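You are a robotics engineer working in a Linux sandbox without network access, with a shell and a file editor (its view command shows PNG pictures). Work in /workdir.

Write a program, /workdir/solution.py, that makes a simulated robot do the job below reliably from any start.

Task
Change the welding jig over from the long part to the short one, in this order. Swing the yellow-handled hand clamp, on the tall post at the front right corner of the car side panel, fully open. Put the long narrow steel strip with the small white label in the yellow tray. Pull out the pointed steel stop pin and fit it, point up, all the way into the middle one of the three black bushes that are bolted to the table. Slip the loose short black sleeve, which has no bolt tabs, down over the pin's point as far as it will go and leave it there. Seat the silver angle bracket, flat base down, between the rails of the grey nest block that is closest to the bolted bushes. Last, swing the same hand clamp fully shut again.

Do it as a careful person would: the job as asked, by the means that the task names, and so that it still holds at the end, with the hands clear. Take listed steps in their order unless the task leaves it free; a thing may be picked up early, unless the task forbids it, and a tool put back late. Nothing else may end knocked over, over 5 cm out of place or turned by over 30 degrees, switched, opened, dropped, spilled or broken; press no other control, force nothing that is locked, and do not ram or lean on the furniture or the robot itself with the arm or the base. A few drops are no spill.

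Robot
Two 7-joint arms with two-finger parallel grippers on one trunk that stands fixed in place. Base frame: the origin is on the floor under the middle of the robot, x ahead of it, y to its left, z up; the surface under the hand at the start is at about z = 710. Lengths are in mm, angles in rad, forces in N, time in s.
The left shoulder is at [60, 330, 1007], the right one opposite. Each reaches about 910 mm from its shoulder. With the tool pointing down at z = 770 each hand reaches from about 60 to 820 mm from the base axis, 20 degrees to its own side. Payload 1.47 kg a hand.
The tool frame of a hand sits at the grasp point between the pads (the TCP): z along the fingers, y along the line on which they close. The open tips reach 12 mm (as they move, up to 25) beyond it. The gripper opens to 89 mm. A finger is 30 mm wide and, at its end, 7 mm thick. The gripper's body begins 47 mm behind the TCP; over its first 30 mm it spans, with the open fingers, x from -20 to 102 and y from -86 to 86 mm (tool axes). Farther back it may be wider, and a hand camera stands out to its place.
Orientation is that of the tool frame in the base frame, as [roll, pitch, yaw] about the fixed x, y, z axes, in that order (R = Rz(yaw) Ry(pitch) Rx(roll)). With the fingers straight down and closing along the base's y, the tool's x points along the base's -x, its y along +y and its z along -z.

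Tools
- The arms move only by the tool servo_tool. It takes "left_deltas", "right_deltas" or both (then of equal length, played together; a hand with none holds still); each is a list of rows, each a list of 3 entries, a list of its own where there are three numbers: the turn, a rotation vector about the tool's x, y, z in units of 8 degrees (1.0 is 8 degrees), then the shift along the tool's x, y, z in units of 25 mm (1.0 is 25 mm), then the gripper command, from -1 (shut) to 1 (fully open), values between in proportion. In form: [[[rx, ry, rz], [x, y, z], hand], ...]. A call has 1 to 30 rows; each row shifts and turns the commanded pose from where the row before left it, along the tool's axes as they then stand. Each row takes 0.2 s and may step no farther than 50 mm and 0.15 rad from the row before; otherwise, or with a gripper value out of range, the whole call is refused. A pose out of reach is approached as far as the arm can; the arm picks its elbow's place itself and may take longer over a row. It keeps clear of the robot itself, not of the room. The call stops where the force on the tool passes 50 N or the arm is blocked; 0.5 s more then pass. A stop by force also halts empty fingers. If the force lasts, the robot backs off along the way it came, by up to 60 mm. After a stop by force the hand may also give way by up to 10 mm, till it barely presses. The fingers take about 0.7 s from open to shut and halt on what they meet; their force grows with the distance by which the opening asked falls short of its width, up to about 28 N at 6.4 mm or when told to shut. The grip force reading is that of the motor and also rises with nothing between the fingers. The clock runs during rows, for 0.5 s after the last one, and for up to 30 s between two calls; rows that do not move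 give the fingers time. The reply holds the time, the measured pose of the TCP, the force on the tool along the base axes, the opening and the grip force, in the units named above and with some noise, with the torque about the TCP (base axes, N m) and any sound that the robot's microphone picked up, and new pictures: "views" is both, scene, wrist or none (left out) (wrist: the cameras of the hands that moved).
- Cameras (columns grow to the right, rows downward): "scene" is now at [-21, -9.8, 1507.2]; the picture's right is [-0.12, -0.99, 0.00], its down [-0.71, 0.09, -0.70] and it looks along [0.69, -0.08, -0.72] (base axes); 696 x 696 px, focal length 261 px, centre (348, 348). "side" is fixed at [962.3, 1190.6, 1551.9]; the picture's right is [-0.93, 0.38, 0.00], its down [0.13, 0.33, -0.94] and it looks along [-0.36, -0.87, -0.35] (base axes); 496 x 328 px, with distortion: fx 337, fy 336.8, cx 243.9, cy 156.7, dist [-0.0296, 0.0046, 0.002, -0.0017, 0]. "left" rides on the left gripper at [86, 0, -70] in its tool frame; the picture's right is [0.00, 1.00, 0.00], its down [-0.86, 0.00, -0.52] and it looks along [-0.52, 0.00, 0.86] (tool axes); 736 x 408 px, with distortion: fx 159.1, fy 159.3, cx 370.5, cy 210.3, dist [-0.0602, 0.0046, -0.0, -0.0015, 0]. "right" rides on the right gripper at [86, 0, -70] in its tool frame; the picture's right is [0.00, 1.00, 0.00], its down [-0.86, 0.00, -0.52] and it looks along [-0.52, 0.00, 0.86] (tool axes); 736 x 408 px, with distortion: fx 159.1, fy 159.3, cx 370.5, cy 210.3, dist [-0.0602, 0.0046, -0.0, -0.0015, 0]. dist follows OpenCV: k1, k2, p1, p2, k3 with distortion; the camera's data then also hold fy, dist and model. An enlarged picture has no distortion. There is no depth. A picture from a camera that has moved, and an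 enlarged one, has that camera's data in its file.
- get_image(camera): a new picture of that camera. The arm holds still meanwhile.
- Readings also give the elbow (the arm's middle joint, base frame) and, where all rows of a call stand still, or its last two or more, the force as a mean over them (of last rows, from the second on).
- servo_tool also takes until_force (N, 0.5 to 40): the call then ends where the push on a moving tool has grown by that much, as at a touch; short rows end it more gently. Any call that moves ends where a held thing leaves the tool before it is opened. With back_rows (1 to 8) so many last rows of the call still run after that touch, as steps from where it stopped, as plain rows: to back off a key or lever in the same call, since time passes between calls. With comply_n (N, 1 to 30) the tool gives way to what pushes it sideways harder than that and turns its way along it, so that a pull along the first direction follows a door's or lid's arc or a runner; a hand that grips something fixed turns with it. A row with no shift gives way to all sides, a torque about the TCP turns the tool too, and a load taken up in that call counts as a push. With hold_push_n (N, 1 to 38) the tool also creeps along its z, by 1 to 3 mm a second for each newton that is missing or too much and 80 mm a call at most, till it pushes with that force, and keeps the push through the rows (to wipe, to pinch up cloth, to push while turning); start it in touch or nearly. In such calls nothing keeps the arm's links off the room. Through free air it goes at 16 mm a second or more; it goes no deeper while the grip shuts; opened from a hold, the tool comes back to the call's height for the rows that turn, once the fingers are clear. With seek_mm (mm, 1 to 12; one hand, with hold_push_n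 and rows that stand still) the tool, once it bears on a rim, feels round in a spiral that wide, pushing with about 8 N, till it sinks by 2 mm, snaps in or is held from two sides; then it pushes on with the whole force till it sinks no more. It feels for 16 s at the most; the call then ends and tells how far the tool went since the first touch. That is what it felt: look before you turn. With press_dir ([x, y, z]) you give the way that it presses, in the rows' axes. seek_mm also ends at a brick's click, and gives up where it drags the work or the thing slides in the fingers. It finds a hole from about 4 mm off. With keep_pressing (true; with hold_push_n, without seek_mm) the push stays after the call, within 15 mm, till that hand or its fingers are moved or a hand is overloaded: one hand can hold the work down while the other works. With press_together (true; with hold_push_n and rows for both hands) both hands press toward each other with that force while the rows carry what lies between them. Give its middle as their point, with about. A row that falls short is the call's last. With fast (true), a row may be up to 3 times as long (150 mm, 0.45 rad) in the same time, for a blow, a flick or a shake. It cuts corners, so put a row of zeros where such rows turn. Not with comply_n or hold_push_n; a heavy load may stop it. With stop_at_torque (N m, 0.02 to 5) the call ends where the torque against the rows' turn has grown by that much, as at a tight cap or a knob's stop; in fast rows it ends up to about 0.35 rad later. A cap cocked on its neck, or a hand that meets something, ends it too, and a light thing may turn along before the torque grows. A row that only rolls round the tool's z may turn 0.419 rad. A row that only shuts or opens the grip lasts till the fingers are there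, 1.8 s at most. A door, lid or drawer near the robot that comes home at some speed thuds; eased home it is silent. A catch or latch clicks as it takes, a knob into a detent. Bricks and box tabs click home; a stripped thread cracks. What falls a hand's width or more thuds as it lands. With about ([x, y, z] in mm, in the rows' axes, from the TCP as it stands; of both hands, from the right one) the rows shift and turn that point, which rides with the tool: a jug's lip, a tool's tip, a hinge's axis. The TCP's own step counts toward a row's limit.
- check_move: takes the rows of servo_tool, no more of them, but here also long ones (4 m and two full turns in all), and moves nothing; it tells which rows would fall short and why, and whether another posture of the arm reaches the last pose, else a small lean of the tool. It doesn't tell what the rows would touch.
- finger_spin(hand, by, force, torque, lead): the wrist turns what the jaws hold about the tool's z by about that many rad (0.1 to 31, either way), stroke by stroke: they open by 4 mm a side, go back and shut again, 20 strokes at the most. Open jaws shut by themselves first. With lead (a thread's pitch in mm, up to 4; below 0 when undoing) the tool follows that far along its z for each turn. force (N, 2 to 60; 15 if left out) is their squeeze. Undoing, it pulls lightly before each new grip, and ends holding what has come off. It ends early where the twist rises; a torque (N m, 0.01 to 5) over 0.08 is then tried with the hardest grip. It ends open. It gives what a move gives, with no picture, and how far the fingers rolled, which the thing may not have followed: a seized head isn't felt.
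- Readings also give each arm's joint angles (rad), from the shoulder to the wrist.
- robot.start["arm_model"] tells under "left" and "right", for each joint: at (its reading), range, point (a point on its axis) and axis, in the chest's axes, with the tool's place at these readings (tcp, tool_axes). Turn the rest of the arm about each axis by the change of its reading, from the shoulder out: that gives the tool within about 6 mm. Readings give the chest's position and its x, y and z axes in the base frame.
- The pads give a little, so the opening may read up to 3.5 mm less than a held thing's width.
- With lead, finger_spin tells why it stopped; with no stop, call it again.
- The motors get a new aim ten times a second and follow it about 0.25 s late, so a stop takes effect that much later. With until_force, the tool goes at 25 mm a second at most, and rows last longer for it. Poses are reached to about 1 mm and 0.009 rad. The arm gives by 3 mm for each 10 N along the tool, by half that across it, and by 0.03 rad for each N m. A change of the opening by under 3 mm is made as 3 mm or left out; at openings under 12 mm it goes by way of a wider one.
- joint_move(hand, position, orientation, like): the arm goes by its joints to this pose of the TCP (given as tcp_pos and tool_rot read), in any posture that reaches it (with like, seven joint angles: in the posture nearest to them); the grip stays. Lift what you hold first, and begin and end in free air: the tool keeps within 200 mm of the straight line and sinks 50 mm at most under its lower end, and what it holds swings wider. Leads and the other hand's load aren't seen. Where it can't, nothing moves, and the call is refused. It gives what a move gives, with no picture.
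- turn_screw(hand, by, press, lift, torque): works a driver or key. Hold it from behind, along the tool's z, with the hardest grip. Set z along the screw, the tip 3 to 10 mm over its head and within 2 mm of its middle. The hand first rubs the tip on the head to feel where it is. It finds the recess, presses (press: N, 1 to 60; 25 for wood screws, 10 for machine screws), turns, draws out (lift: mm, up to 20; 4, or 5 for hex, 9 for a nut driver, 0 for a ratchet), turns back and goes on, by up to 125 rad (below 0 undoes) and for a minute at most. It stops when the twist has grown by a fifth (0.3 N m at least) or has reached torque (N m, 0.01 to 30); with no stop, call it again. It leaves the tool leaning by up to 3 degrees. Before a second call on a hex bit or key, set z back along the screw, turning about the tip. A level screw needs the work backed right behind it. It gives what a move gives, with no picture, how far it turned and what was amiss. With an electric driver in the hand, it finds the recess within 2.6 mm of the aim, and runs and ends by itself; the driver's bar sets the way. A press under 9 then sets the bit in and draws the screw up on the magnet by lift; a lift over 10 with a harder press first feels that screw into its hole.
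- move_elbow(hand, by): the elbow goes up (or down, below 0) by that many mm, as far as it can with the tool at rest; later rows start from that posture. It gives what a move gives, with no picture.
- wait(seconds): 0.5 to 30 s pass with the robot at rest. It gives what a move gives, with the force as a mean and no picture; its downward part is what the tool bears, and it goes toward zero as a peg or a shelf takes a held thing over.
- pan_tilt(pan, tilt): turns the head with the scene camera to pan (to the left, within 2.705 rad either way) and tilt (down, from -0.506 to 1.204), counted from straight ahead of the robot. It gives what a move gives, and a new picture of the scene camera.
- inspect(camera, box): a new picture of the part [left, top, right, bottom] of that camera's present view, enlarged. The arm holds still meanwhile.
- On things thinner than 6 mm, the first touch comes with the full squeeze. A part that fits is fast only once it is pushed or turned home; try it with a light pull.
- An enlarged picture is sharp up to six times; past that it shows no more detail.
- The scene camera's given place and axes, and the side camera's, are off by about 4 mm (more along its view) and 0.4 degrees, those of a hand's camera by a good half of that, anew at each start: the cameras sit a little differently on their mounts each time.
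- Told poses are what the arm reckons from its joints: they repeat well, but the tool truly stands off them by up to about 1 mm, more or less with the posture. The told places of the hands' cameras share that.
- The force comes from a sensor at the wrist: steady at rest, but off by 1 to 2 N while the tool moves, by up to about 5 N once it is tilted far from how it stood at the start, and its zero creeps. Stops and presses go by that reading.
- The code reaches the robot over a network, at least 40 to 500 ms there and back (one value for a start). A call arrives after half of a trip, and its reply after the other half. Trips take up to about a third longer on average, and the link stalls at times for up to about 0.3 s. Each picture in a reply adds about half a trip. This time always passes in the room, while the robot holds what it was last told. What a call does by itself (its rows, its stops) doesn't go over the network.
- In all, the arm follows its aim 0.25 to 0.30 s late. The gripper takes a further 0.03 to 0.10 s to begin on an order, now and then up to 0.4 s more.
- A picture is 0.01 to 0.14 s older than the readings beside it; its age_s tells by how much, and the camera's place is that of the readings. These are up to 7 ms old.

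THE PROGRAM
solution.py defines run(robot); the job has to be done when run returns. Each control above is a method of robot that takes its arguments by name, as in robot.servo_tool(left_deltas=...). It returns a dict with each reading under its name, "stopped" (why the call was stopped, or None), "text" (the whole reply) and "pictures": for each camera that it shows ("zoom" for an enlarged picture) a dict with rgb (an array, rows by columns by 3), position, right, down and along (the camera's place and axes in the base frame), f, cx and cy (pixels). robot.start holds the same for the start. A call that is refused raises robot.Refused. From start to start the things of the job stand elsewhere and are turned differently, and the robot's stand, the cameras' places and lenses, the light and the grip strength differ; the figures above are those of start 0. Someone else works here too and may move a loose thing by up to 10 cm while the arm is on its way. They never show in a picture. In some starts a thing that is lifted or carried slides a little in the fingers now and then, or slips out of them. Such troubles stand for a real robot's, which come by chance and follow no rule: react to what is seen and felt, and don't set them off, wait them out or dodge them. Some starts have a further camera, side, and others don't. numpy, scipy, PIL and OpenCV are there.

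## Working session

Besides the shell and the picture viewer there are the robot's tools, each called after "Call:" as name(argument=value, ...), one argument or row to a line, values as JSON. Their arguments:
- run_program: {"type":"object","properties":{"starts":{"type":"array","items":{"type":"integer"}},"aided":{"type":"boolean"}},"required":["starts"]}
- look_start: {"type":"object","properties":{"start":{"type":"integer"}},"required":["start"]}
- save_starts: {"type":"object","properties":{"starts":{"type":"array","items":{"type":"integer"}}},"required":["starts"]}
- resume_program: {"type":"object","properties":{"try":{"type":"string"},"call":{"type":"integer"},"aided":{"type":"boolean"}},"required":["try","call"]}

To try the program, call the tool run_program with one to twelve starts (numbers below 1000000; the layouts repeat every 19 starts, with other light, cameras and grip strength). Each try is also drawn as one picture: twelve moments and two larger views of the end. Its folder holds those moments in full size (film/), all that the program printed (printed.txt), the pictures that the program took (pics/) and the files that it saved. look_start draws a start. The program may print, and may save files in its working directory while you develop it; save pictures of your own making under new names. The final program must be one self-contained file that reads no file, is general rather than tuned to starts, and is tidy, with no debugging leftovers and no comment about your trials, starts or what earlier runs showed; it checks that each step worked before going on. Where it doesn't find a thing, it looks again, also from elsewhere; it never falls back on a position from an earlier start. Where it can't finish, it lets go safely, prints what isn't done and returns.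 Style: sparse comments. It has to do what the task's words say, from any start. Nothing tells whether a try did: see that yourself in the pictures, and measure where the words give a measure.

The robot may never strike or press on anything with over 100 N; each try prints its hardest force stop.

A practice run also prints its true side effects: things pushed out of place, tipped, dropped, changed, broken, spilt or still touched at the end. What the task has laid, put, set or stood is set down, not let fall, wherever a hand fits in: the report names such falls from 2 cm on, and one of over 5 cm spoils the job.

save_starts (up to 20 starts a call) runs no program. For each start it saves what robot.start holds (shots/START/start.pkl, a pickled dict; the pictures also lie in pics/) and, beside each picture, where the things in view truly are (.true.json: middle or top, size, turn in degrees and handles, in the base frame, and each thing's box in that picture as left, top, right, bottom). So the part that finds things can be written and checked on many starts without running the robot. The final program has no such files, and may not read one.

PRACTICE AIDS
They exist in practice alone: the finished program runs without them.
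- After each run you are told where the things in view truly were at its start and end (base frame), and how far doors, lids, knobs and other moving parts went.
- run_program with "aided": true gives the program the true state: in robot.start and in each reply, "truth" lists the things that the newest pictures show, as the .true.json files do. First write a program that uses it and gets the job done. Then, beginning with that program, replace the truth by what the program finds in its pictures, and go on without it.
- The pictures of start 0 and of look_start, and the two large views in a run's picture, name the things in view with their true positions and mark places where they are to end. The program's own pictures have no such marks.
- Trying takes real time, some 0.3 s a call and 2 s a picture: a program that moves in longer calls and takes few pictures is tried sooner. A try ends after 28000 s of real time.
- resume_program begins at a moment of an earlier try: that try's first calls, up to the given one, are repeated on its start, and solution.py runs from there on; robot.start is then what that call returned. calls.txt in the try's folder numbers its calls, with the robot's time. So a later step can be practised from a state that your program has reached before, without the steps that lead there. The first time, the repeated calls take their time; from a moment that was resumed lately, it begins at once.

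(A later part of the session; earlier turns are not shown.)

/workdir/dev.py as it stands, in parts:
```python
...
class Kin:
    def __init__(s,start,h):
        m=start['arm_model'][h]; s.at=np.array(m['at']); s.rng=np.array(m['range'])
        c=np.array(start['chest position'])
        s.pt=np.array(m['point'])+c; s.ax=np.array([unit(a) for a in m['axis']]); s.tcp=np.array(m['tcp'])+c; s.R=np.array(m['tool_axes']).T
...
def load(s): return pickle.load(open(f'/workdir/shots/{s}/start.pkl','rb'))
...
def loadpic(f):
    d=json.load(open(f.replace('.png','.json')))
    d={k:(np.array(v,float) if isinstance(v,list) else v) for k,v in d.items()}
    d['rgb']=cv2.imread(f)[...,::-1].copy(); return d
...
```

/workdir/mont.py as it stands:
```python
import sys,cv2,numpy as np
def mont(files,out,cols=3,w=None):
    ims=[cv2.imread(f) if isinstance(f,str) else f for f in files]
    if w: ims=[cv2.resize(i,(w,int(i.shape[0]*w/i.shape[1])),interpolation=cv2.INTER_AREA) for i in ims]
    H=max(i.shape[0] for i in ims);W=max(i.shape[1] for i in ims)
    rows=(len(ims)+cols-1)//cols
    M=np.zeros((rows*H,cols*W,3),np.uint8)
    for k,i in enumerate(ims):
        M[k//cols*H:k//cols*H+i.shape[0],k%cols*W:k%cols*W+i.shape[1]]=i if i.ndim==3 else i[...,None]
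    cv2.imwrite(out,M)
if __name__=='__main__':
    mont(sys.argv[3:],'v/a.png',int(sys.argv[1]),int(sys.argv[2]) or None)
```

```bash
cd /workdir; P=runs/005_start0/pics; ls $P/*zoom.png | xargs -n1 basename | tr '\n' ' '; Z=($(ls $P/*zoom.png)); python3 mont.py 3 620 ${Z[2]} ${Z[3]} ${Z[5]} ${Z[6]} ${Z[7]} ${Z[8]} ${Z[9]} ${Z[10]} ${Z[17]} ${Z[18]} ${Z[19]} ${Z[20]} ${Z[21]} ${Z[22]} ${Z[23]} 2>&1 | tail -1
```

```text
004_zoom.png 006_zoom.png 009_zoom.png 011_zoom.png 028_zoom.png 035_zoom.png 037_zoom.png 045_zoom.png 052_zoom.png 084_zoom.png 087_zoom.png 093_zoom.png 099_zoom.png 102_zoom.png 109_zoom.png 112_zoom.png 115_zoom.png 119_zoom.png 127_zoom.png 130_zoom.png 135_zoom.png 151_zoom.png 155_zoom.png 
```

View /workdir/v/a.png

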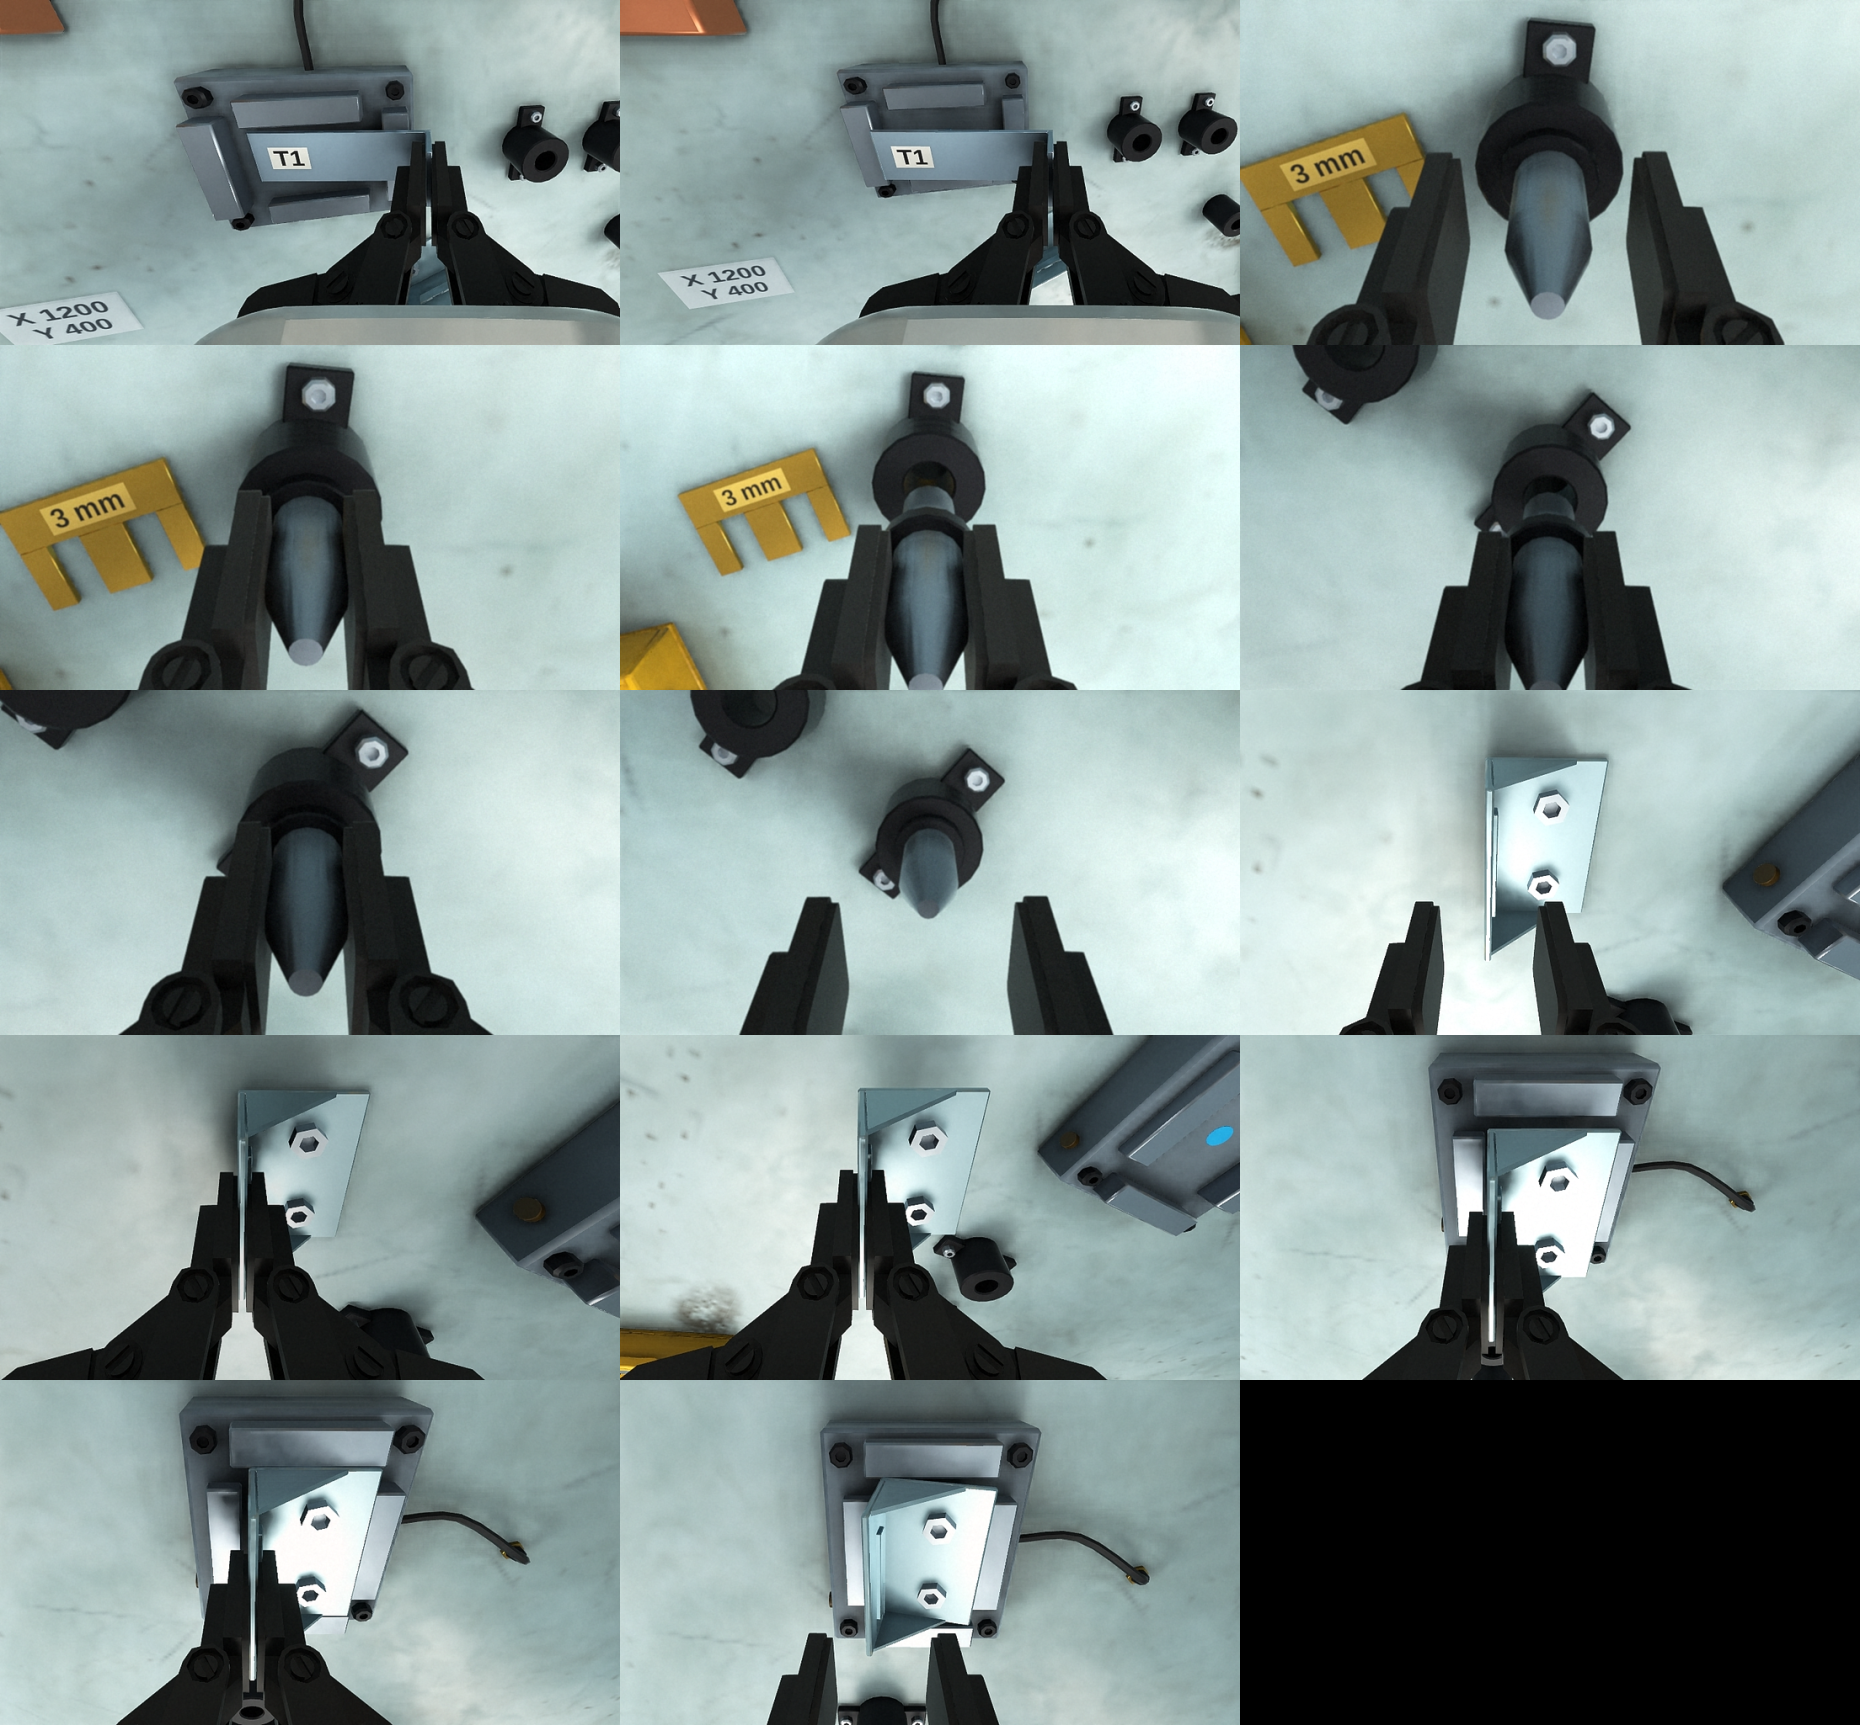

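```bash
mkdir -p /workdir/src; cd /workdir; cat > src/10_geom.py <<'EOF'
import cv2
import numpy as np
from scipy.spatial import ConvexHull
from scipy.spatial.transform import Rotation

X, Y, Z = np.eye(3)
rad = np.radians


# ---------------------------------------------------------------- geometry

def unit(v):
    v = np.asarray(v, float)
    return v / (np.linalg.norm(v, axis=-1, keepdims=True) + 1e-12)


def length(v):
    return float(np.linalg.norm(v))


def turn(v):
    return Rotation.from_rotvec(v).as_matrix()


def rotvec(R):
    return Rotation.from_matrix(R).as_rotvec()


def azimuth(v):
    return float(np.arctan2(v[1], v[0]))


def angle(a, b):
    return float(np.arccos(np.clip(unit(a) @ unit(b), -1, 1)))


def upright(axis):
    """The least rotation that takes axis to the vertical."""
    return turn(unit(np.cross(axis, Z)) * angle(axis, Z))


class Pose:
    def __init__(self, p=(0, 0, 0), R=np.eye(3)):
        self.p, self.R = np.array(p, float), np.array(R, float)

    def __matmul__(self, other):
        return Pose(self.at(other.p), self.R @ other.R)

    def __add__(self, shift):
        return Pose(self.p + shift, self.R)

    def at(self, points):
        return np.asarray(points, float) @ self.R.T + self.p

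    def local(self, points):
        return (np.asarray(points, float) - self.p) @ self.R

    def inverse(self):
        return Pose(self.local([0, 0, 0]), self.R.T)

    def turned(self, v, about):
        R = turn(v)
        return Pose(about + R @ (self.p - about), R @ self.R)


def ring(radius, count, phase=0.0):
    a = phase + np.arange(count) * 2 * np.pi / count
    return radius * np.c_[np.cos(a), np.sin(a), np.zeros(count)]


class Shape:
    """A part as convex solids, which hide things, and edge samples, which are sought in pictures."""

    def __init__(self, spacing=2.3):
        self.spacing = spacing
        self.solids, self.cones, self.corners = [], [], np.zeros((0, 3))
        self.points, self.tangents = np.zeros((0, 3)), np.zeros((0, 3))

    def mark(self, points, tangents):
        self.points = np.vstack([self.points, points])
        self.tangents = np.vstack([self.tangents, np.broadcast_to(unit(tangents), points.shape)])

    def samples(self, a, b):
        count = int(length(b - a) / self.spacing) + 1
        return a + (np.arange(count)[:, None] + 0.5) / count * (b - a)

    def outline(self, corners, closed=True):
        corners = np.array(corners, float)
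        for a, b in zip(corners if closed else corners[:-1], np.roll(corners, -1, 0)):
            self.mark(self.samples(a, b), b - a)
        return self

    def circle(self, centre, radius):
        points = ring(radius, int(2 * np.pi * radius / self.spacing) + 6)
        self.mark(points + centre, np.cross(Z, points))
        return self

    def solid(self, corners):
        self.solids.append(np.unique(ConvexHull(corners).equations.round(5), axis=0))
        self.corners = np.vstack([self.corners, corners])
        return self

    def prism(self, base, rise):
        base = np.array(base, float)
        self.outline(base).outline(base + rise)
        for corner in base:
            self.outline([corner, corner + rise], closed=False)
        return self.solid(np.vstack([base, base + rise]))

    def box(self, xs, ys, zs):
        base = [(xs[i], ys[j], zs[0]) for i, j in ((0, 0), (1, 0), (1, 1), (0, 1))]
        return self.prism(base, Z * (zs[1] - zs[0]))

    def lathe(self, profile, centre=(0, 0, 0)):
        for radius, z in profile:
            self.circle(centre + z * Z, radius)
        for (r0, z0), (r1, z1) in zip(profile, profile[1:]):
            if z1 > z0:
                self.cones.append((np.array(centre, float), r0, z0, r1, z1))
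                self.solid(np.vstack([ring(r0, 20) + z0 * Z, ring(r1, 20) + z1 * Z]) + centre)
        return self

    def without_seams(self):
        side = unit(np.cross(self.tangents, [0.3, 0.5, 0.8]))
        other = np.cross(self.tangents, side)
        filled = sum(self.holds(self.points + 0.3 * (c * side + s * other)).astype(int) for c, s, _ in ring(1, 24, 0.1))
        return self.keep((filled != 12) & (filled != 24))

    def keep(self, which):
        self.points, self.tangents = self.points[which], self.tangents[which]
        return self

    def holds(self, points, margin=0.0):
        return np.any([(points @ s[:, :3].T + s[:, 3]).max(1) < margin for s in self.solids], axis=0)

    def hides(self, points, eye, margin=-0.12):
        hidden = np.zeros(len(points), bool)
        for s in self.solids:
            start = points @ s[:, :3].T + s[:, 3] - margin
            slope = (eye - points) @ s[:, :3].T + 1e-9
            cross = -start / slope
            enter = np.where(slope < 0, cross, 0).max(1)
            leave = np.where(slope > 0, cross, 1).min(1)
            hidden |= np.maximum(enter, 0) < np.minimum(leave, 1)
        return hidden

    def edges(self, eye):
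        """The edge samples and silhouettes that show from eye, in the part's own axes."""
        points, tangents = [self.points], [self.tangents]
        for centre, r0, z0, r1, z1 in self.cones:
            e = eye - centre
            reach = (r0 + (r1 - r0) * (e[2] - z0) / (z1 - z0)) / (length(e[:2]) + 1e-9)
            for sign in (-1, 1) if abs(reach) < 1 else ():
                out = ring(1, 1, azimuth(e) + sign * np.arccos(reach))[0]
                a, b = centre + r0 * out + z0 * Z, centre + r1 * out + z1 * Z
                points.append(self.samples(a, b))
                tangents.append(np.tile(unit(b - a), (len(points[-1]), 1)))
        points, tangents = np.vstack(points), np.vstack(tangents)
        shown = ~self.hides(points, eye) & (np.abs(np.sum(unit(eye - points) * tangents, 1)) < 0.97)
        return points[shown], tangents[shown]


EOF
cat > src/30_vision.py <<'EOF'
# ---------------------------------------------------------------- pictures

class View:
    """A picture with its camera; blinds are (shape, pose) pairs that stand in the way."""

    def __init__(self, picture, mount=Pose(), blinds=()):
        self.rgb = np.ascontiguousarray(picture["rgb"])
        axes = np.column_stack([picture["right"], picture["down"], picture["along"]])
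        self.camera = Pose(picture["position"], turn(rotvec(axes))) @ mount
        self.focal = np.array([picture["f"], picture.get("fy", picture["f"])])
        self.centre = np.array([picture["cx"], picture["cy"]]) - 0.5
        self.distortion = picture.get("dist")
        self.size = np.array(self.rgb.shape[1::-1])
        self.blinds = list(blinds)
        self.maps = {}

    def project(self, points):
        c = self.camera.local(points)
        xy = c[..., :2] / np.maximum(c[..., 2:], 1e-3)
        if self.distortion is not None:
            k1, k2, p1, p2, k3 = self.distortion
            r2 = np.minimum(np.sum(xy * xy, -1, keepdims=True), 12)
            p = np.array([p2, p1])
            xy = xy * (1 + r2 * (k1 + r2 * (k2 + r2 * k3)) + 2 * (xy @ p)[..., None]) + r2 * p
        return xy * self.focal + self.centre

    def ray(self, pixel):
        return unit(self.camera.R @ np.r_[(pixel - self.centre) / self.focal, 1])

    def covers(self, pixels, border=2):
        return np.all((pixels > border) & (pixels < self.size - 1 - border), axis=-1)

    def clear(self, points):
        free = self.covers(self.project(points))
        for shape, pose in self.blinds:
            free &= ~shape.hides(pose.local(points), pose.local(self.camera.p), 0.6)
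        return free

    def scale(self, point):
        """Pixels to the millimetre at point."""
        return self.focal[0] / max(self.camera.local(point)[2], 20)

    def colours(self, points):
        return sample(self.rgb, self.project(points)[None])[0].astype(float)

    def gradients(self, blur):
        """Colour gradients in units of what grain and the table's mottling give."""
        if blur not in self.maps:
            image = cv2.GaussianBlur(self.rgb.astype(np.float32), (0, 0), blur)
            gx, gy = (cv2.Sobel(image, -1, *d, scale=1 / 8) for d in ((1, 0), (0, 1)))
            grain = np.median(np.sqrt(np.sum(gx * gx + gy * gy, 2)))
            floor = 1.5 * grain + (0.012 * cv2.blur(image.mean(2), (7, 7)) + 0.3) / blur
            self.maps[blur] = gx / floor[..., None], gy / floor[..., None]
        return self.maps[blur]

    def responses(self, step):
        """For eight directions of its normal, how surely an edge passes within step pixels."""
        key = ("responses", step)
        if key not in self.maps:
            gx, gy = self.gradients(1.0 if step < 5 else 1.5)
            layers = []
            for c, s, _ in ring(1, 16)[:8].astype(np.float32):
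                across, along = (np.sqrt(np.sum(g * g, 2)) for g in (c * gx + s * gy, c * gy - s * gx))
                layer = cv2.blur(np.clip((across - 2 * along) / 2 - 0.3, 0, 1), (2, 2))
                layers.append(cv2.blur(cv2.dilate(layer, np.ones((step, step))), (step, step)))
            self.maps[key] = np.array(layers)
        return self.maps[key]

    def edges(self, shape, pose):
        points, tangents = shape.edges(pose.local(self.camera.p))
        points, tangents = pose.at(points), tangents @ pose.R.T
        free = self.clear(points)
        points, tangents = points[free], tangents[free]
        pixels = self.project(points)
        along = unit(self.project(points + 0.1 * tangents) - pixels)
        return points, pixels, along[:, ::-1] * [1, -1]

    def offsets(self, pixels, normals, reach):
        """The distance along each normal to the likeliest edge, and how sure that edge is."""
        steps = np.arange(-np.ceil(reach) - 1, np.ceil(reach) + 1.1, 0.5)
        grid = pixels[:, None] + steps[:, None] * normals[:, None]
        gx, gy = (sample(g, grid) for g in self.gradients(1.0))
        nx, ny = normals.T[:, :, None, None]
        across, along = (np.linalg.norm(g, axis=2) for g in (nx * gx + ny * gy, nx * gy - ny * gx))
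        before, middle, after = across[:, :-2], across[:, 1:-1], across[:, 2:]
        peak = (middle >= before) & (middle > after) & (middle > 1.5 * along[:, 1:-1])
        sure = np.clip(middle - 0.7, 0, 1) * peak
        best = np.argmax(sure * middle ** 0.3 * np.exp(-(steps[1:-1] / reach) ** 2), 1)
        a, b, c, sure = (v[np.arange(len(best)), best] for v in (before, middle, after, sure))
        return steps[1:-1][best] + np.clip(0.25 * (a - c) / (a - 2 * b + c - 1e-6), -0.5, 0.5), sure


def sample(image, grid):
    return cv2.remap(image, grid.astype(np.float32), None, cv2.INTER_LINEAR, borderMode=cv2.BORDER_REPLICATE)


def refine(views, shape, pose, spread, axes=np.eye(3), reach=3.0, prior=None):
    """Pulls a shape onto the edges in the views. Spread bounds three shifts (mm) and turns (degrees) along axes.

    Gives the pose and the share of its edges that were found.
    """
    prior = prior or pose
    spread = np.maximum(np.r_[spread[:3], rad(spread[3:])], 1e-6)
    support = 0.0
    for band in np.r_[np.geomspace(reach, 0.6, 6), 0.6, 0.6]:
        rows = [np.diag(1 / spread)]
        misses = [np.r_[(prior.p - pose.p) @ axes, rotvec(prior.R @ pose.R.T) @ axes] / spread]
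        found = []
        for view in views:
            points, pixels, normals = view.edges(shape, pose)
            if len(points) < 8:
                continue
            width = max(band * view.scale(pose.p), 1.6)
            offsets, sure = view.offsets(pixels, normals, width)
            moves = list(axes.T) + [np.cross(a, points - pose.p) for a in axes.T]
            slopes = np.column_stack([np.sum((view.project(points + 1e-3 * m) - pixels) * normals, 1) for m in moves])
            weight = np.sqrt(sure / (1 + (2.5 * offsets / width) ** 2)) / (0.7 * width)
            rows.append(1e3 * slopes * weight[:, None])
            misses.append(offsets * weight)
            found.append(sure * (np.abs(offsets) < width))
        if not found:
            return pose, 0.0
        step = np.linalg.lstsq(np.vstack(rows) * spread, np.concatenate(misses), rcond=None)[0] * spread
        pose = Pose(pose.p + axes @ step[:3], turn(axes @ step[3:]) @ pose.R)
        support = float(np.concatenate(found).mean())
    return pose, support


def search(view, shape, starts, shifts, step, count=3):
    """Tries each start pose at each shift, step mm apart; gives the few that match the edges best."""
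    pixel_step = int(np.clip(step * view.scale(starts[0].p), 1, 15)) | 1
    layers = view.responses(pixel_step)
    found = []
    for start in starts:
        points, tangents = shape.edges(start.local(view.camera.p))
        thin = slice(None, None, len(points) // 130 + 1)
        points, tangents = start.at(points[thin]), tangents[thin] @ start.R.T
        along = view.project(points + 0.1 * tangents) - view.project(points)
        layer = np.rint(np.arctan2(-along[:, 0], along[:, 1]) * 8 / np.pi).astype(int) % 8
        pixels = np.rint(view.project(points + shifts[:, None])).astype(int)
        u, v = np.clip(pixels[..., 0], 0, view.size[0] - 1), np.clip(pixels[..., 1], 0, view.size[1] - 1)
        shown = view.open()[v, u]
        scores = np.sum(layers[layer, v, u] * shown, 1) / (shown.sum(1) + 0.3 * (~shown).sum(1) + 1)
        found += [(scores[i], start + shifts[i]) for i in np.argsort(-scores)[:3]]
    best = []
    for _, pose in sorted(found, key=lambda f: -f[0]):
        if all(length(pose.p - b.p) > 2.5 * step or length(rotvec(pose.R @ b.R.T)) > 0.3 for b in best):
            best.append(pose)
        if len(best) == count:
            break
    return best


EOF
cat > devv.py <<'EOF'
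import sys,json,glob
exec(open('/workdir/src/10_geom.py').read());exec(open('/workdir/src/30_vision.py').read())
from dev import loadpic,truth
from mont import mont
def draw(view,items,k=1,crop=None):
    im=cv2.resize(view.rgb[...,::-1],None,fx=k,fy=k,interpolation=cv2.INTER_CUBIC).copy();allp=[]
    for sh,pose in items:
        pts,px,n=view.edges(sh,pose)
        if not len(px): continue
        off,sure=view.offsets(px,n,max(1.6,.6*view.scale(pose.p)));allp.append(px)
        for (u,v),s in zip((px+.5)*k-.5,sure): cv2.circle(im,(int(round(u*16)),int(round(v*16))),16,(0,255,0) if s>.3 else (0,0,255),-1,cv2.LINE_AA,4)
    if crop and allp:
        a=np.vstack(allp)*k;lo=np.maximum(a.min(0)-crop,0).astype(int);hi=(a.max(0)+crop).astype(int);im=im[lo[1]:hi[1],lo[0]:hi[0]]
    return im
def bundle(build,x0,sig,bands=(3,2,1.5,1,.7,.6,.5,.5)):
    # build(x)-> list of (view, shape, pose)
    names=list(x0);x=np.array([x0[n] for n in names],float);x00=x.copy();sg=np.array([sig.get(n,3.) for n in names])
    for band in bands:
        base=build(dict(zip(names,x)));obs=[]
        for v,sh,po in base:
            P,T=sh.edges_all(po.local(v.camera.p));ok=~sh.hides(P,po.local(v.camera.p))&v.clear(po.at(P))
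            px=v.project(po.at(P));al=unit(v.project(po.at(P+.1*T))-px);n=al[:,::-1]*[1,-1];w=max(band*v.scale(po.p),1.6)
            off,sure=v.offsets(np.clip(px,-50,2000),n,w);obs.append((px,n,off,np.sqrt(sure*ok/(1+(2.5*off/w)**2))/(.7*w),ok,sure))
        J=[]
        for i in range(len(x)):
            xx=x.copy();xx[i]+=1e-3;col=[]
            for (v,sh,po),(px,n,off,w,ok,_) in zip(build(dict(zip(names,xx))),obs):
                P,T=sh.edges_all(po.local(v.camera.p))
                col.append(np.sum((v.project(po.at(P))-px)*n,1)*1e3*w if len(P)==len(px) else 0*w)
            J.append(np.concatenate(col))
        J=np.vstack([np.array(J).T,np.diag(1/sg)]);r=np.r_[np.concatenate([o[2]*o[3] for o in obs]),(x00-x)/sg]
        x+=np.linalg.lstsq(J,r,rcond=None)[0]
    sd=np.sqrt(np.diag(np.linalg.inv(J.T@J)))
    print(' '.join(f'{n}={v:.2f}({s:.2f})' for n,v,s in zip(names,x,sd)));print('support',[round(float(o[5][o[4]].mean()),2) for o in obs])
    return dict(zip(names,x))
def edges_all(self,eye):
    S=self.solids;self.solids=[];import copy
    points, tangents = [self.points], [self.tangents]
    for centre, r0, z0, r1, z1 in self.cones:
        e = eye - centre
        reach = (r0 + (r1 - r0) * (e[2] - z0) / (z1 - z0)) / (length(e[:2]) + 1e-9)
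        for sign in (-1, 1) if abs(reach) < 1 else ():
            out = ring(1, 1, azimuth(e) + sign * np.arccos(reach))[0]
            a, b = centre + r0 * out + z0 * Z, centre + r1 * out + z1 * Z
            points.append(self.samples(a, b));tangents.append(np.tile(unit(b - a), (len(points[-1]), 1)))
    self.solids=S
    return np.vstack(points), np.vstack(tangents)
Shape.edges_all=edges_all
def withmount(v,x,s=''):
    import copy
    w=copy.copy(v);w.camera=v.camera@Pose([x[s+'mx'],x[s+'my'],x[s+'mz']],turn(rad([x[s+'rx'],x[s+'ry'],x[s+'rz']])));return w
M0=dict(mx=0,my=0,mz=0,rx=0,ry=0,rz=0);MS=dict(mx=3,my=3,mz=4,rx=.3,ry=.3,rz=.3)
EOF
cat > m1.py <<'EOF'
from devv import *
P='runs/003_start0/pics/'
V=[View(loadpic(P+f'{n:03d}_zoom.png')) for n in (3,6,8,11,13,16,18,21,28,31,33)]
def nest(x):
    s=Shape().box((-x['a'],x['a']),(-x['b'],x['b']),(-30,0))
    for k in(-1,1):
        s.box((-x['l1'],x['l1']),(k*x['i1'],k*x['o1']),(0,x['h'])).box((k*x['i2'],k*x['o2']),(-x['l2'],x['l2']),(0,x['h']))
        for j in(-1,1): s.lathe([(x['br'],0),(x['br'],x['bh'])],np.array([k*x['bx'],j*x['by'],0]))
    return s
def strip(x):
    return Shape().box((-50,50),(-x['sw'],x['sw']),(0,x['st'])).box((50-x['tt'],50),(-x['sw'],x['sw']),(x['st'],24)).outline([(x['la'],-x['lw'],x['st']),(x['lb'],-x['lw'],x['st']),(x['lb'],x['lw'],x['st']),(x['la'],x['lw'],x['st'])])
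def bush(x):
    s=Shape().lathe([(x['R'],0),(x['R'],x['H'])]).circle(x['H']*Z,x['r'])
    for k in(-1,1): s.box((k*19,k*x['ta']),(-x['tw'],x['tw']),(0,x['th'])).lathe([(x['tr'],x['th']),(x['tr'],x['tz'])],np.array([k*x['tx'],0,0]))
    return s
def build(x):
    N=nest(x);S=strip(x);B=bush(x);pn=Pose([550+x['dx'],340+x['dy'],740],turn(rad(-90)*Z));ps=Pose([x['sx'],x['sy'],x['sz']],turn(rad(-90)*Z)@turn(-rad(x['tilt'])*Y))
    out=[]
    for v in V[:4]:
        w=withmount(v,x);w.blinds=[(S,ps)];out+=[(w,N,pn),(withmount(v,x),S,ps)]
    for v in V[8:]: out.append((withmount(v,x),B,Pose([530+x['ex'],100+x['ey'],710])))
    return out
x0=dict(M0,a=60,b=45,l1=29,i1=26,o1=38,i2=41,o2=53,l2=25,h=10,br=5.5,bh=5,bx=51,by=36,dx=0,dy=0,sw=16,st=2,tt=3,la=-40,lb=-20,lw=7,sx=555,sy=321,sz=748.5,tilt=10,R=20,H=30,r=8.5,ta=37,tw=9,th=4,tr=4.5,tz=8,tx=28,ex=0,ey=0)
if __name__=='__main__':
    x=bundle(build,x0,dict(MS),(4,3,2,1.5,1,.7,.6,.5,.5))
    json.dump(x,open('m1.json','w'))
    o=build(x)
    mont([draw(o[2*i][0],[o[2*i][1:]],1.5,20) for i in range(3)]+[draw(o[2*i+1][0],[o[2*i+1][1:]],1.5,20) for i in (2,)]+[draw(o[i][0],[o[i][1:]],1.5,20) for i in (8,9)],'v/a.png',3)
EOF
time python3 m1.py
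```

```text
mx=-1.81(0.14) my=-0.52(0.18) mz=1.91(0.17) rx=0.32(0.05) ry=0.01(0.04) rz=0.01(0.03) a=59.99(0.07) b=46.91(0.07) l1=29.38(0.06) i1=26.47(0.04) o1=39.84(0.05) i2=41.16(0.06) o2=55.13(0.07) l2=29.06(0.06) h=12.08(0.10) br=5.81(0.05) bh=1.16(0.21) bx=51.54(0.08) by=37.49(0.08) dx=-0.34(0.02) dy=-0.17(0.03) sw=15.97(0.03) st=0.75(0.11) tt=2.69(0.06) la=-40.78(0.14) lb=-18.72(0.14) lw=6.74(0.12) sx=554.37(0.02) sy=321.17(0.05) sz=751.03(0.12) tilt=8.87(0.08) R=19.61(0.03) H=30.89(0.11) r=8.99(0.06) ta=35.42(0.09) tw=9.88(0.05) th=2.36(0.19) tr=4.70(0.05) tz=8.07(0.24) tx=28.41(0.08) ex=-0.68(0.03) ey=0.10(0.03)
support [0.52, 0.9, 0.58, 0.96, 0.65, 0.87, 0.67, 0.98, 0.85, 0.77, 0.68]
real	0m4.754s
user	0m5.618s
sys	0m0.152s
```

View /workdir/v/a.png

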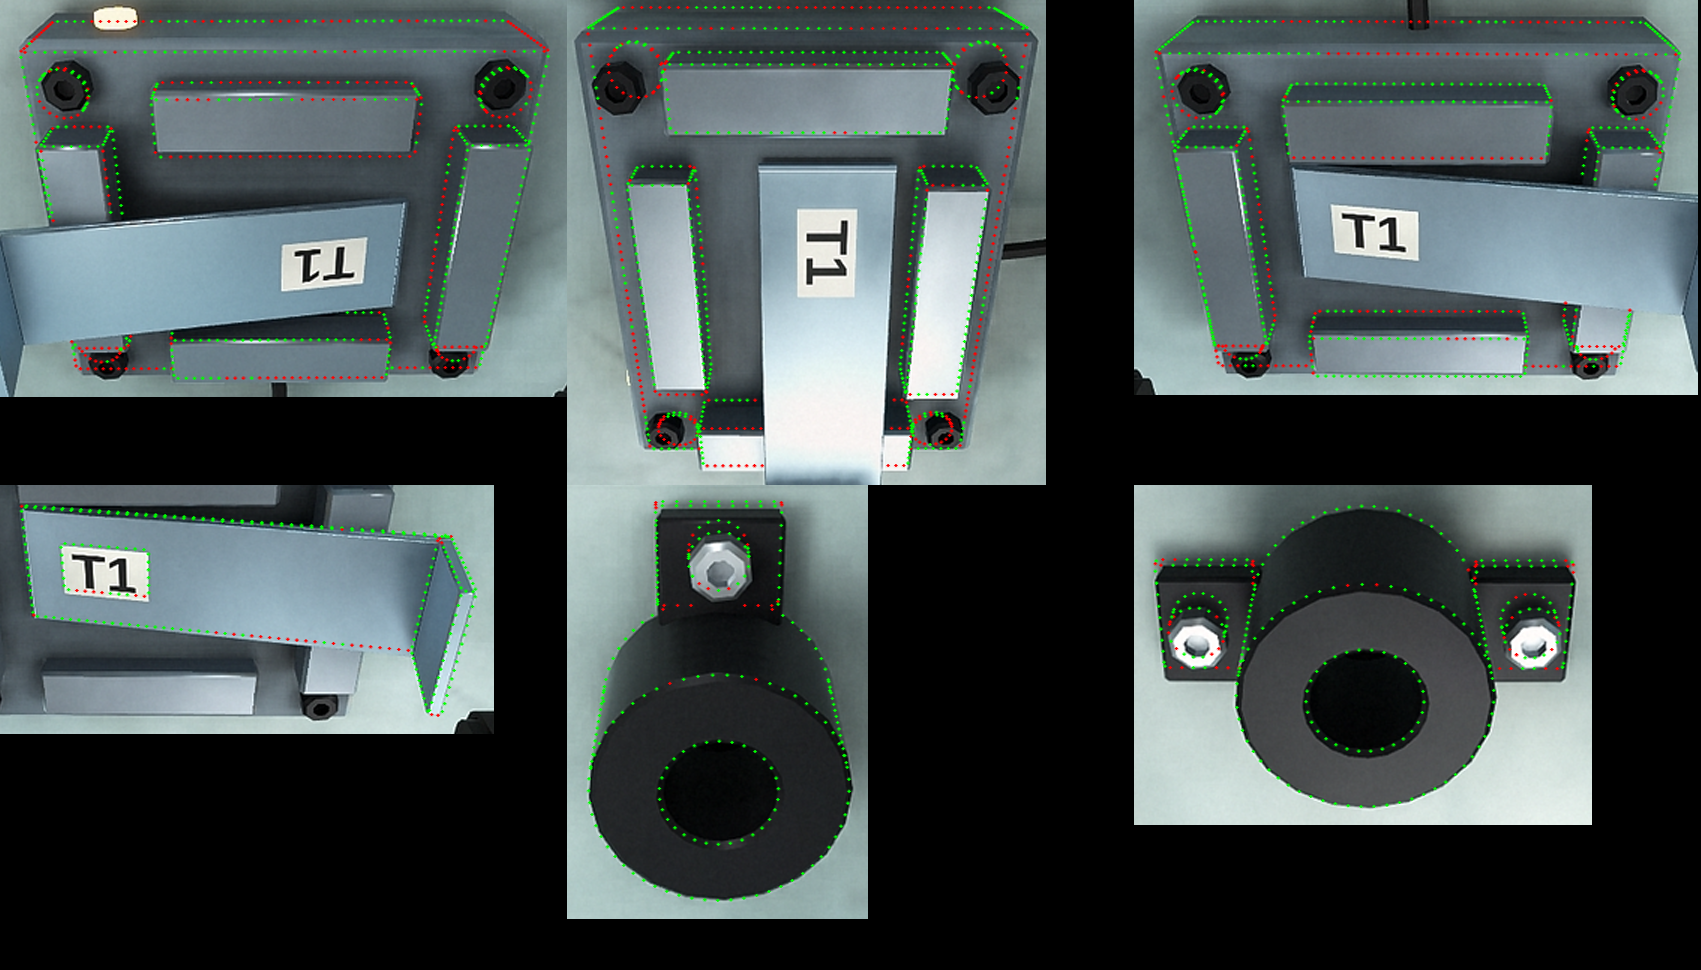

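```bash
cd /workdir; cat > m1b.py <<'EOF'
from m1 import *
x=json.load(open('m1.json'))
x.update(b=49,h=12,bh=5,br=5.5,bx=51,by=39,st=2,th=4,H=30,tz=9,my=.5,mz=3,sz=748.5,tilt=10,l2=29,ta=36,tw=10)
x=bundle(build,x,dict(MS,bh=.5,st=.3,th=.3,H=.1),(3,2.5,2,1.5,1,.7,.6,.5,.5))
x=bundle(build,x,dict(MS),(1.5,1,.7,.6,.5,.5))
json.dump(x,open('m1b.json','w'))
o=build(x)
mont([draw(o[2*i][0],[o[2*i][1:]],1.5,20) for i in range(3)]+[draw(o[2*i+1][0],[o[2*i+1][1:]],1.5,20) for i in (2,)]+[draw(o[i][0],[o[i][1:]],1.5,20) for i in (8,9)],'v/a.png',3)
EOF
python3 m1b.py
```

```text
mx=-0.68(0.12) my=0.32(0.15) mz=2.26(0.16) rx=0.70(0.05) ry=-0.39(0.04) rz=-0.19(0.02) a=59.04(0.07) b=49.41(0.05) l1=29.44(0.06) i1=26.12(0.04) o1=40.26(0.05) i2=40.97(0.06) o2=55.44(0.06) l2=29.25(0.05) h=12.29(0.08) br=5.53(0.04) bh=4.38(0.12) bx=50.09(0.07) by=40.69(0.06) dx=-0.70(0.02) dy=-0.37(0.02) sw=15.97(0.03) st=1.30(0.11) tt=2.53(0.06) la=-40.94(0.16) lb=-18.79(0.15) lw=7.11(0.07) sx=554.35(0.02) sy=321.08(0.04) sz=750.09(0.11) tilt=9.23(0.08) R=19.71(0.03) H=30.10(0.07) r=8.73(0.05) ta=35.48(0.06) tw=10.18(0.06) th=3.75(0.17) tr=4.75(0.05) tz=10.28(0.21) tx=28.54(0.07) ex=-0.89(0.03) ey=0.09(0.02)
support [0.71, 0.9, 0.81, 0.9, 0.81, 0.9, 0.84, 0.97, 0.89, 0.81, 0.81]
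mx=-0.58(0.12) my=0.34(0.16) mz=1.85(0.18) rx=0.71(0.05) ry=-0.42(0.04) rz=-0.19(0.02) a=59.06(0.07) b=49.56(0.06) l1=29.50(0.06) i1=26.14(0.04) o1=40.36(0.05) i2=41.16(0.06) o2=55.50(0.07) l2=29.40(0.05) h=12.42(0.09) br=5.34(0.03) bh=4.74(0.12) bx=49.60(0.07) by=40.74(0.06) dx=-0.72(0.02) dy=-0.39(0.02) sw=15.90(0.03) st=2.20(0.13) tt=2.62(0.06) la=-40.57(0.13) lb=-18.64(0.12) lw=7.06(0.06) sx=554.30(0.02) sy=320.93(0.06) sz=750.26(0.12) tilt=9.14(0.09) R=19.76(0.03) H=30.15(0.09) r=8.71(0.05) ta=35.58(0.07) tw=10.24(0.06) th=3.24(0.20) tr=4.68(0.04) tz=10.76(0.18) tx=28.21(0.07) ex=-0.89(0.03) ey=0.10(0.02)
support [0.75, 0.96, 0.82, 0.95, 0.81, 0.97, 0.85, 0.9, 0.9, 0.82, 0.85]
```

View /workdir/v/a.png

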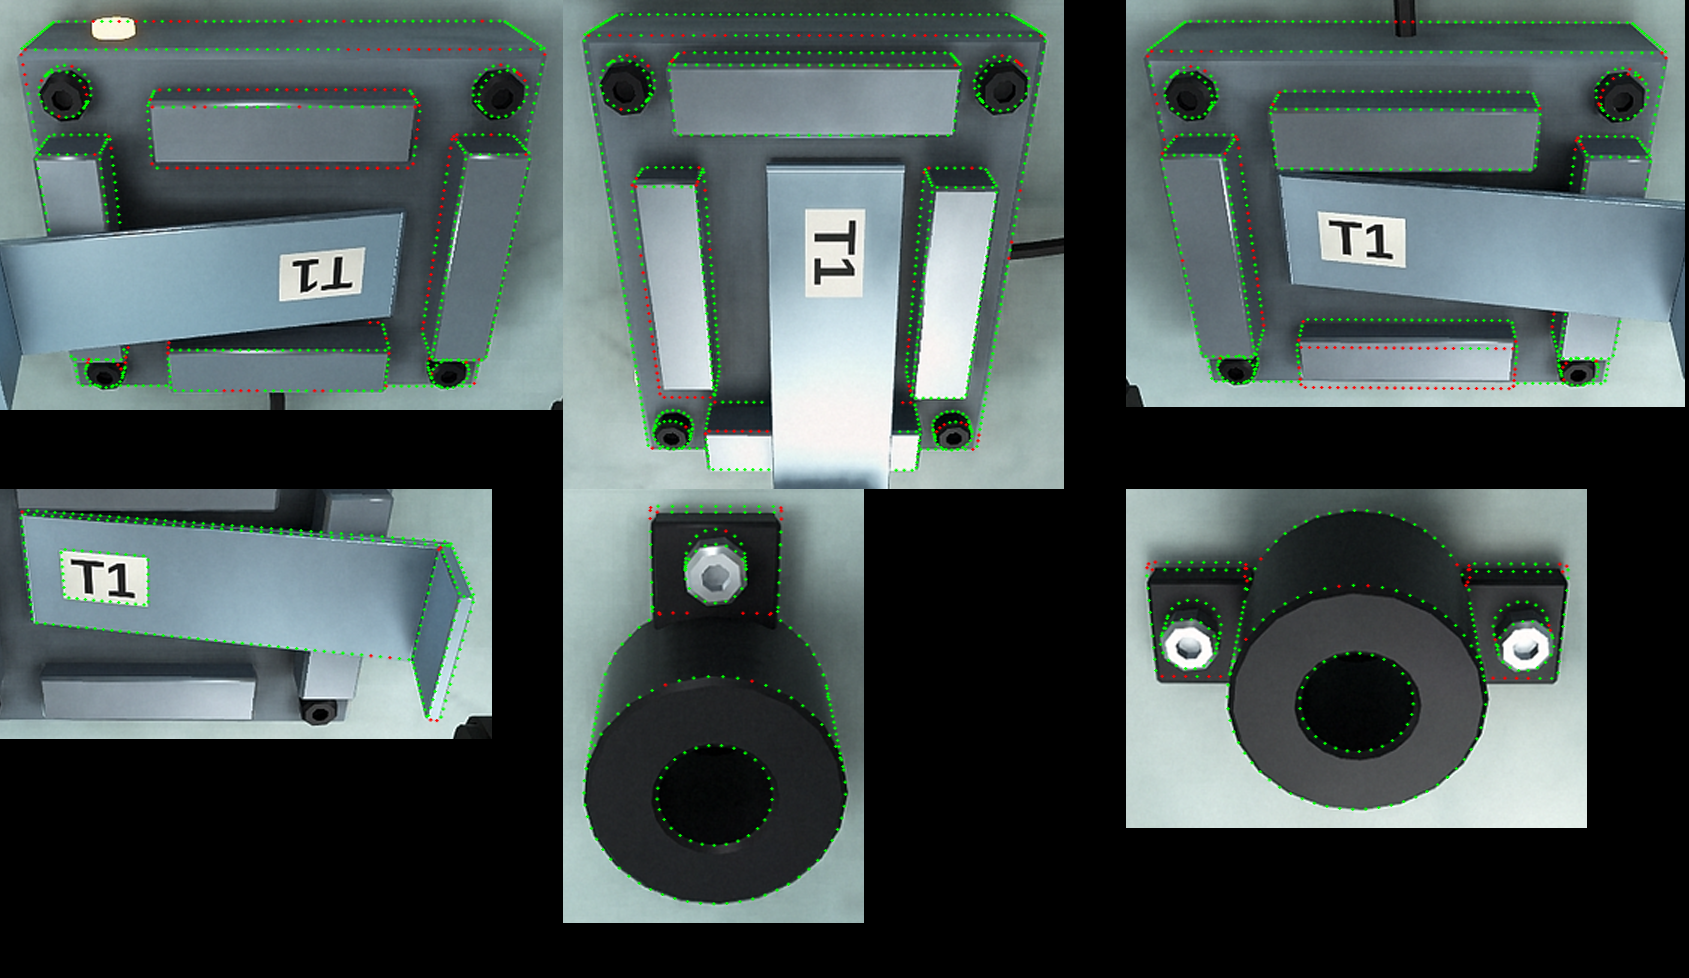

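```bash
cd /workdir; cat > m1c.py <<'EOF'
from m1 import *
x=json.load(open('m1b.json'))
sig=dict(MS,dx=.01,dy=.01,ex=.01,ey=.01);x.update(dx=0,dy=0,ex=0,ey=0,rx=.3,ry=0,rz=0,mx=-1.8,my=-.5,mz=2,sx=555,sy=321.3,h=12,b=50,a=59.5)
for i in range(7):
    for k in 'xyz': x[f'v{i}{k}']=0;sig[f'v{i}{k}']=1
    for k in 'abc': x[f'v{i}{k}']=0;sig[f'v{i}{k}']=.2
def build2(x):
    o=build(x)
    for j,(v,s,p) in enumerate(o):
        i=j//2 if j<8 else j-4
        v.camera=Pose(v.camera.p+[x[f'v{i}{k}'] for k in 'xyz'],turn(rad([x[f'v{i}{k}'] for k in 'abc']))@v.camera.R)
    return o
x=bundle(build2,x,sig,(3,2.5,2,1.5,1,.7,.6,.5,.5,.4,.4))
json.dump(x,open('m1c.json','w'))
o=build2(x)
mont([draw(o[2*i][0],[o[2*i][1:]],1.5,20) for i in range(3)]+[draw(o[2*i+1][0],[o[2*i+1][1:]],1.5,20) for i in (2,)]+[draw(o[i][0],[o[i][1:]],1.5,20) for i in (8,9)],'v/a.png',3)
EOF
python3 m1c.py; cat runs/003_start0/pics/003_zoom.json
```

```text
mx=-1.09(0.41) my=-1.04(0.43) mz=2.13(0.52) rx=0.41(0.09) ry=-0.21(0.09) rz=-0.05(0.08) a=58.80(0.07) b=49.56(0.06) l1=29.43(0.06) i1=26.08(0.04) o1=40.34(0.06) i2=41.20(0.06) o2=55.46(0.06) l2=29.38(0.05) h=12.22(0.10) br=5.17(0.02) bh=5.57(0.10) bx=48.92(0.06) by=40.41(0.05) dx=-0.00(0.01) dy=-0.00(0.01) sw=15.83(0.03) st=2.93(0.11) tt=2.59(0.06) la=-40.80(0.12) lb=-18.77(0.11) lw=7.04(0.05) sx=555.04(0.03) sy=321.00(0.06) sz=749.58(0.11) tilt=9.43(0.09) R=19.96(0.08) H=28.37(0.23) r=8.73(0.05) ta=35.68(0.15) tw=10.31(0.05) th=0.98(0.24) tr=4.67(0.04) tz=9.09(0.24) tx=28.39(0.12) ex=-0.00(0.01) ey=0.00(0.01) v0x=0.78(0.47) v0y=0.21(0.49) v0z=0.00(0.50) v0a=0.09(0.12) v0b=-0.03(0.11) v0c=-0.08(0.09) v1x=0.54(0.46) v1y=-0.36(0.46) v1z=0.18(0.50) v1a=0.13(0.11) v1b=-0.03(0.11) v1c=-0.00(0.09) v2x=0.20(0.46) v2y=0.06(0.48) v2z=0.39(0.50) v2a=0.12(0.12)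 v2b=-0.16(0.11) v2c=0.04(0.09) v3x=0.67(0.44) v3y=0.23(0.45) v3z=-0.06(0.50) v3a=0.21(0.10) v3b=-0.07(0.11) v3c=0.04(0.09) v4x=0.01(0.57) v4y=-0.27(0.54) v4z=0.15(0.59) v4a=-0.03(0.13) v4b=-0.08(0.15) v4c=-0.01(0.12) v5x=0.41(0.51) v5y=0.12(0.58) v5z=-0.68(0.59) v5a=-0.04(0.15) v5b=-0.05(0.12) v5c=0.00(0.12) v6x=1.12(0.58) v6y=0.08(0.56) v6z=-0.01(0.60) v6a=0.04(0.13) v6b=-0.12(0.15) v6c=-0.01(0.13)
support [0.75, 0.95, 0.83, 0.93, 0.82, 0.96, 0.85, 0.9, 0.9, 0.86, 0.87]
{"position": [460.6, 334.4, 896.6], "right": [0.0007, 1.0, 0.004], "down": [0.8537, -0.0027, 0.5207], "along": [0.5207, 0.003, -0.8537], "f": 453.0, "cx": 367.9, "cy": 202.5, "age_s": 0.092}
```

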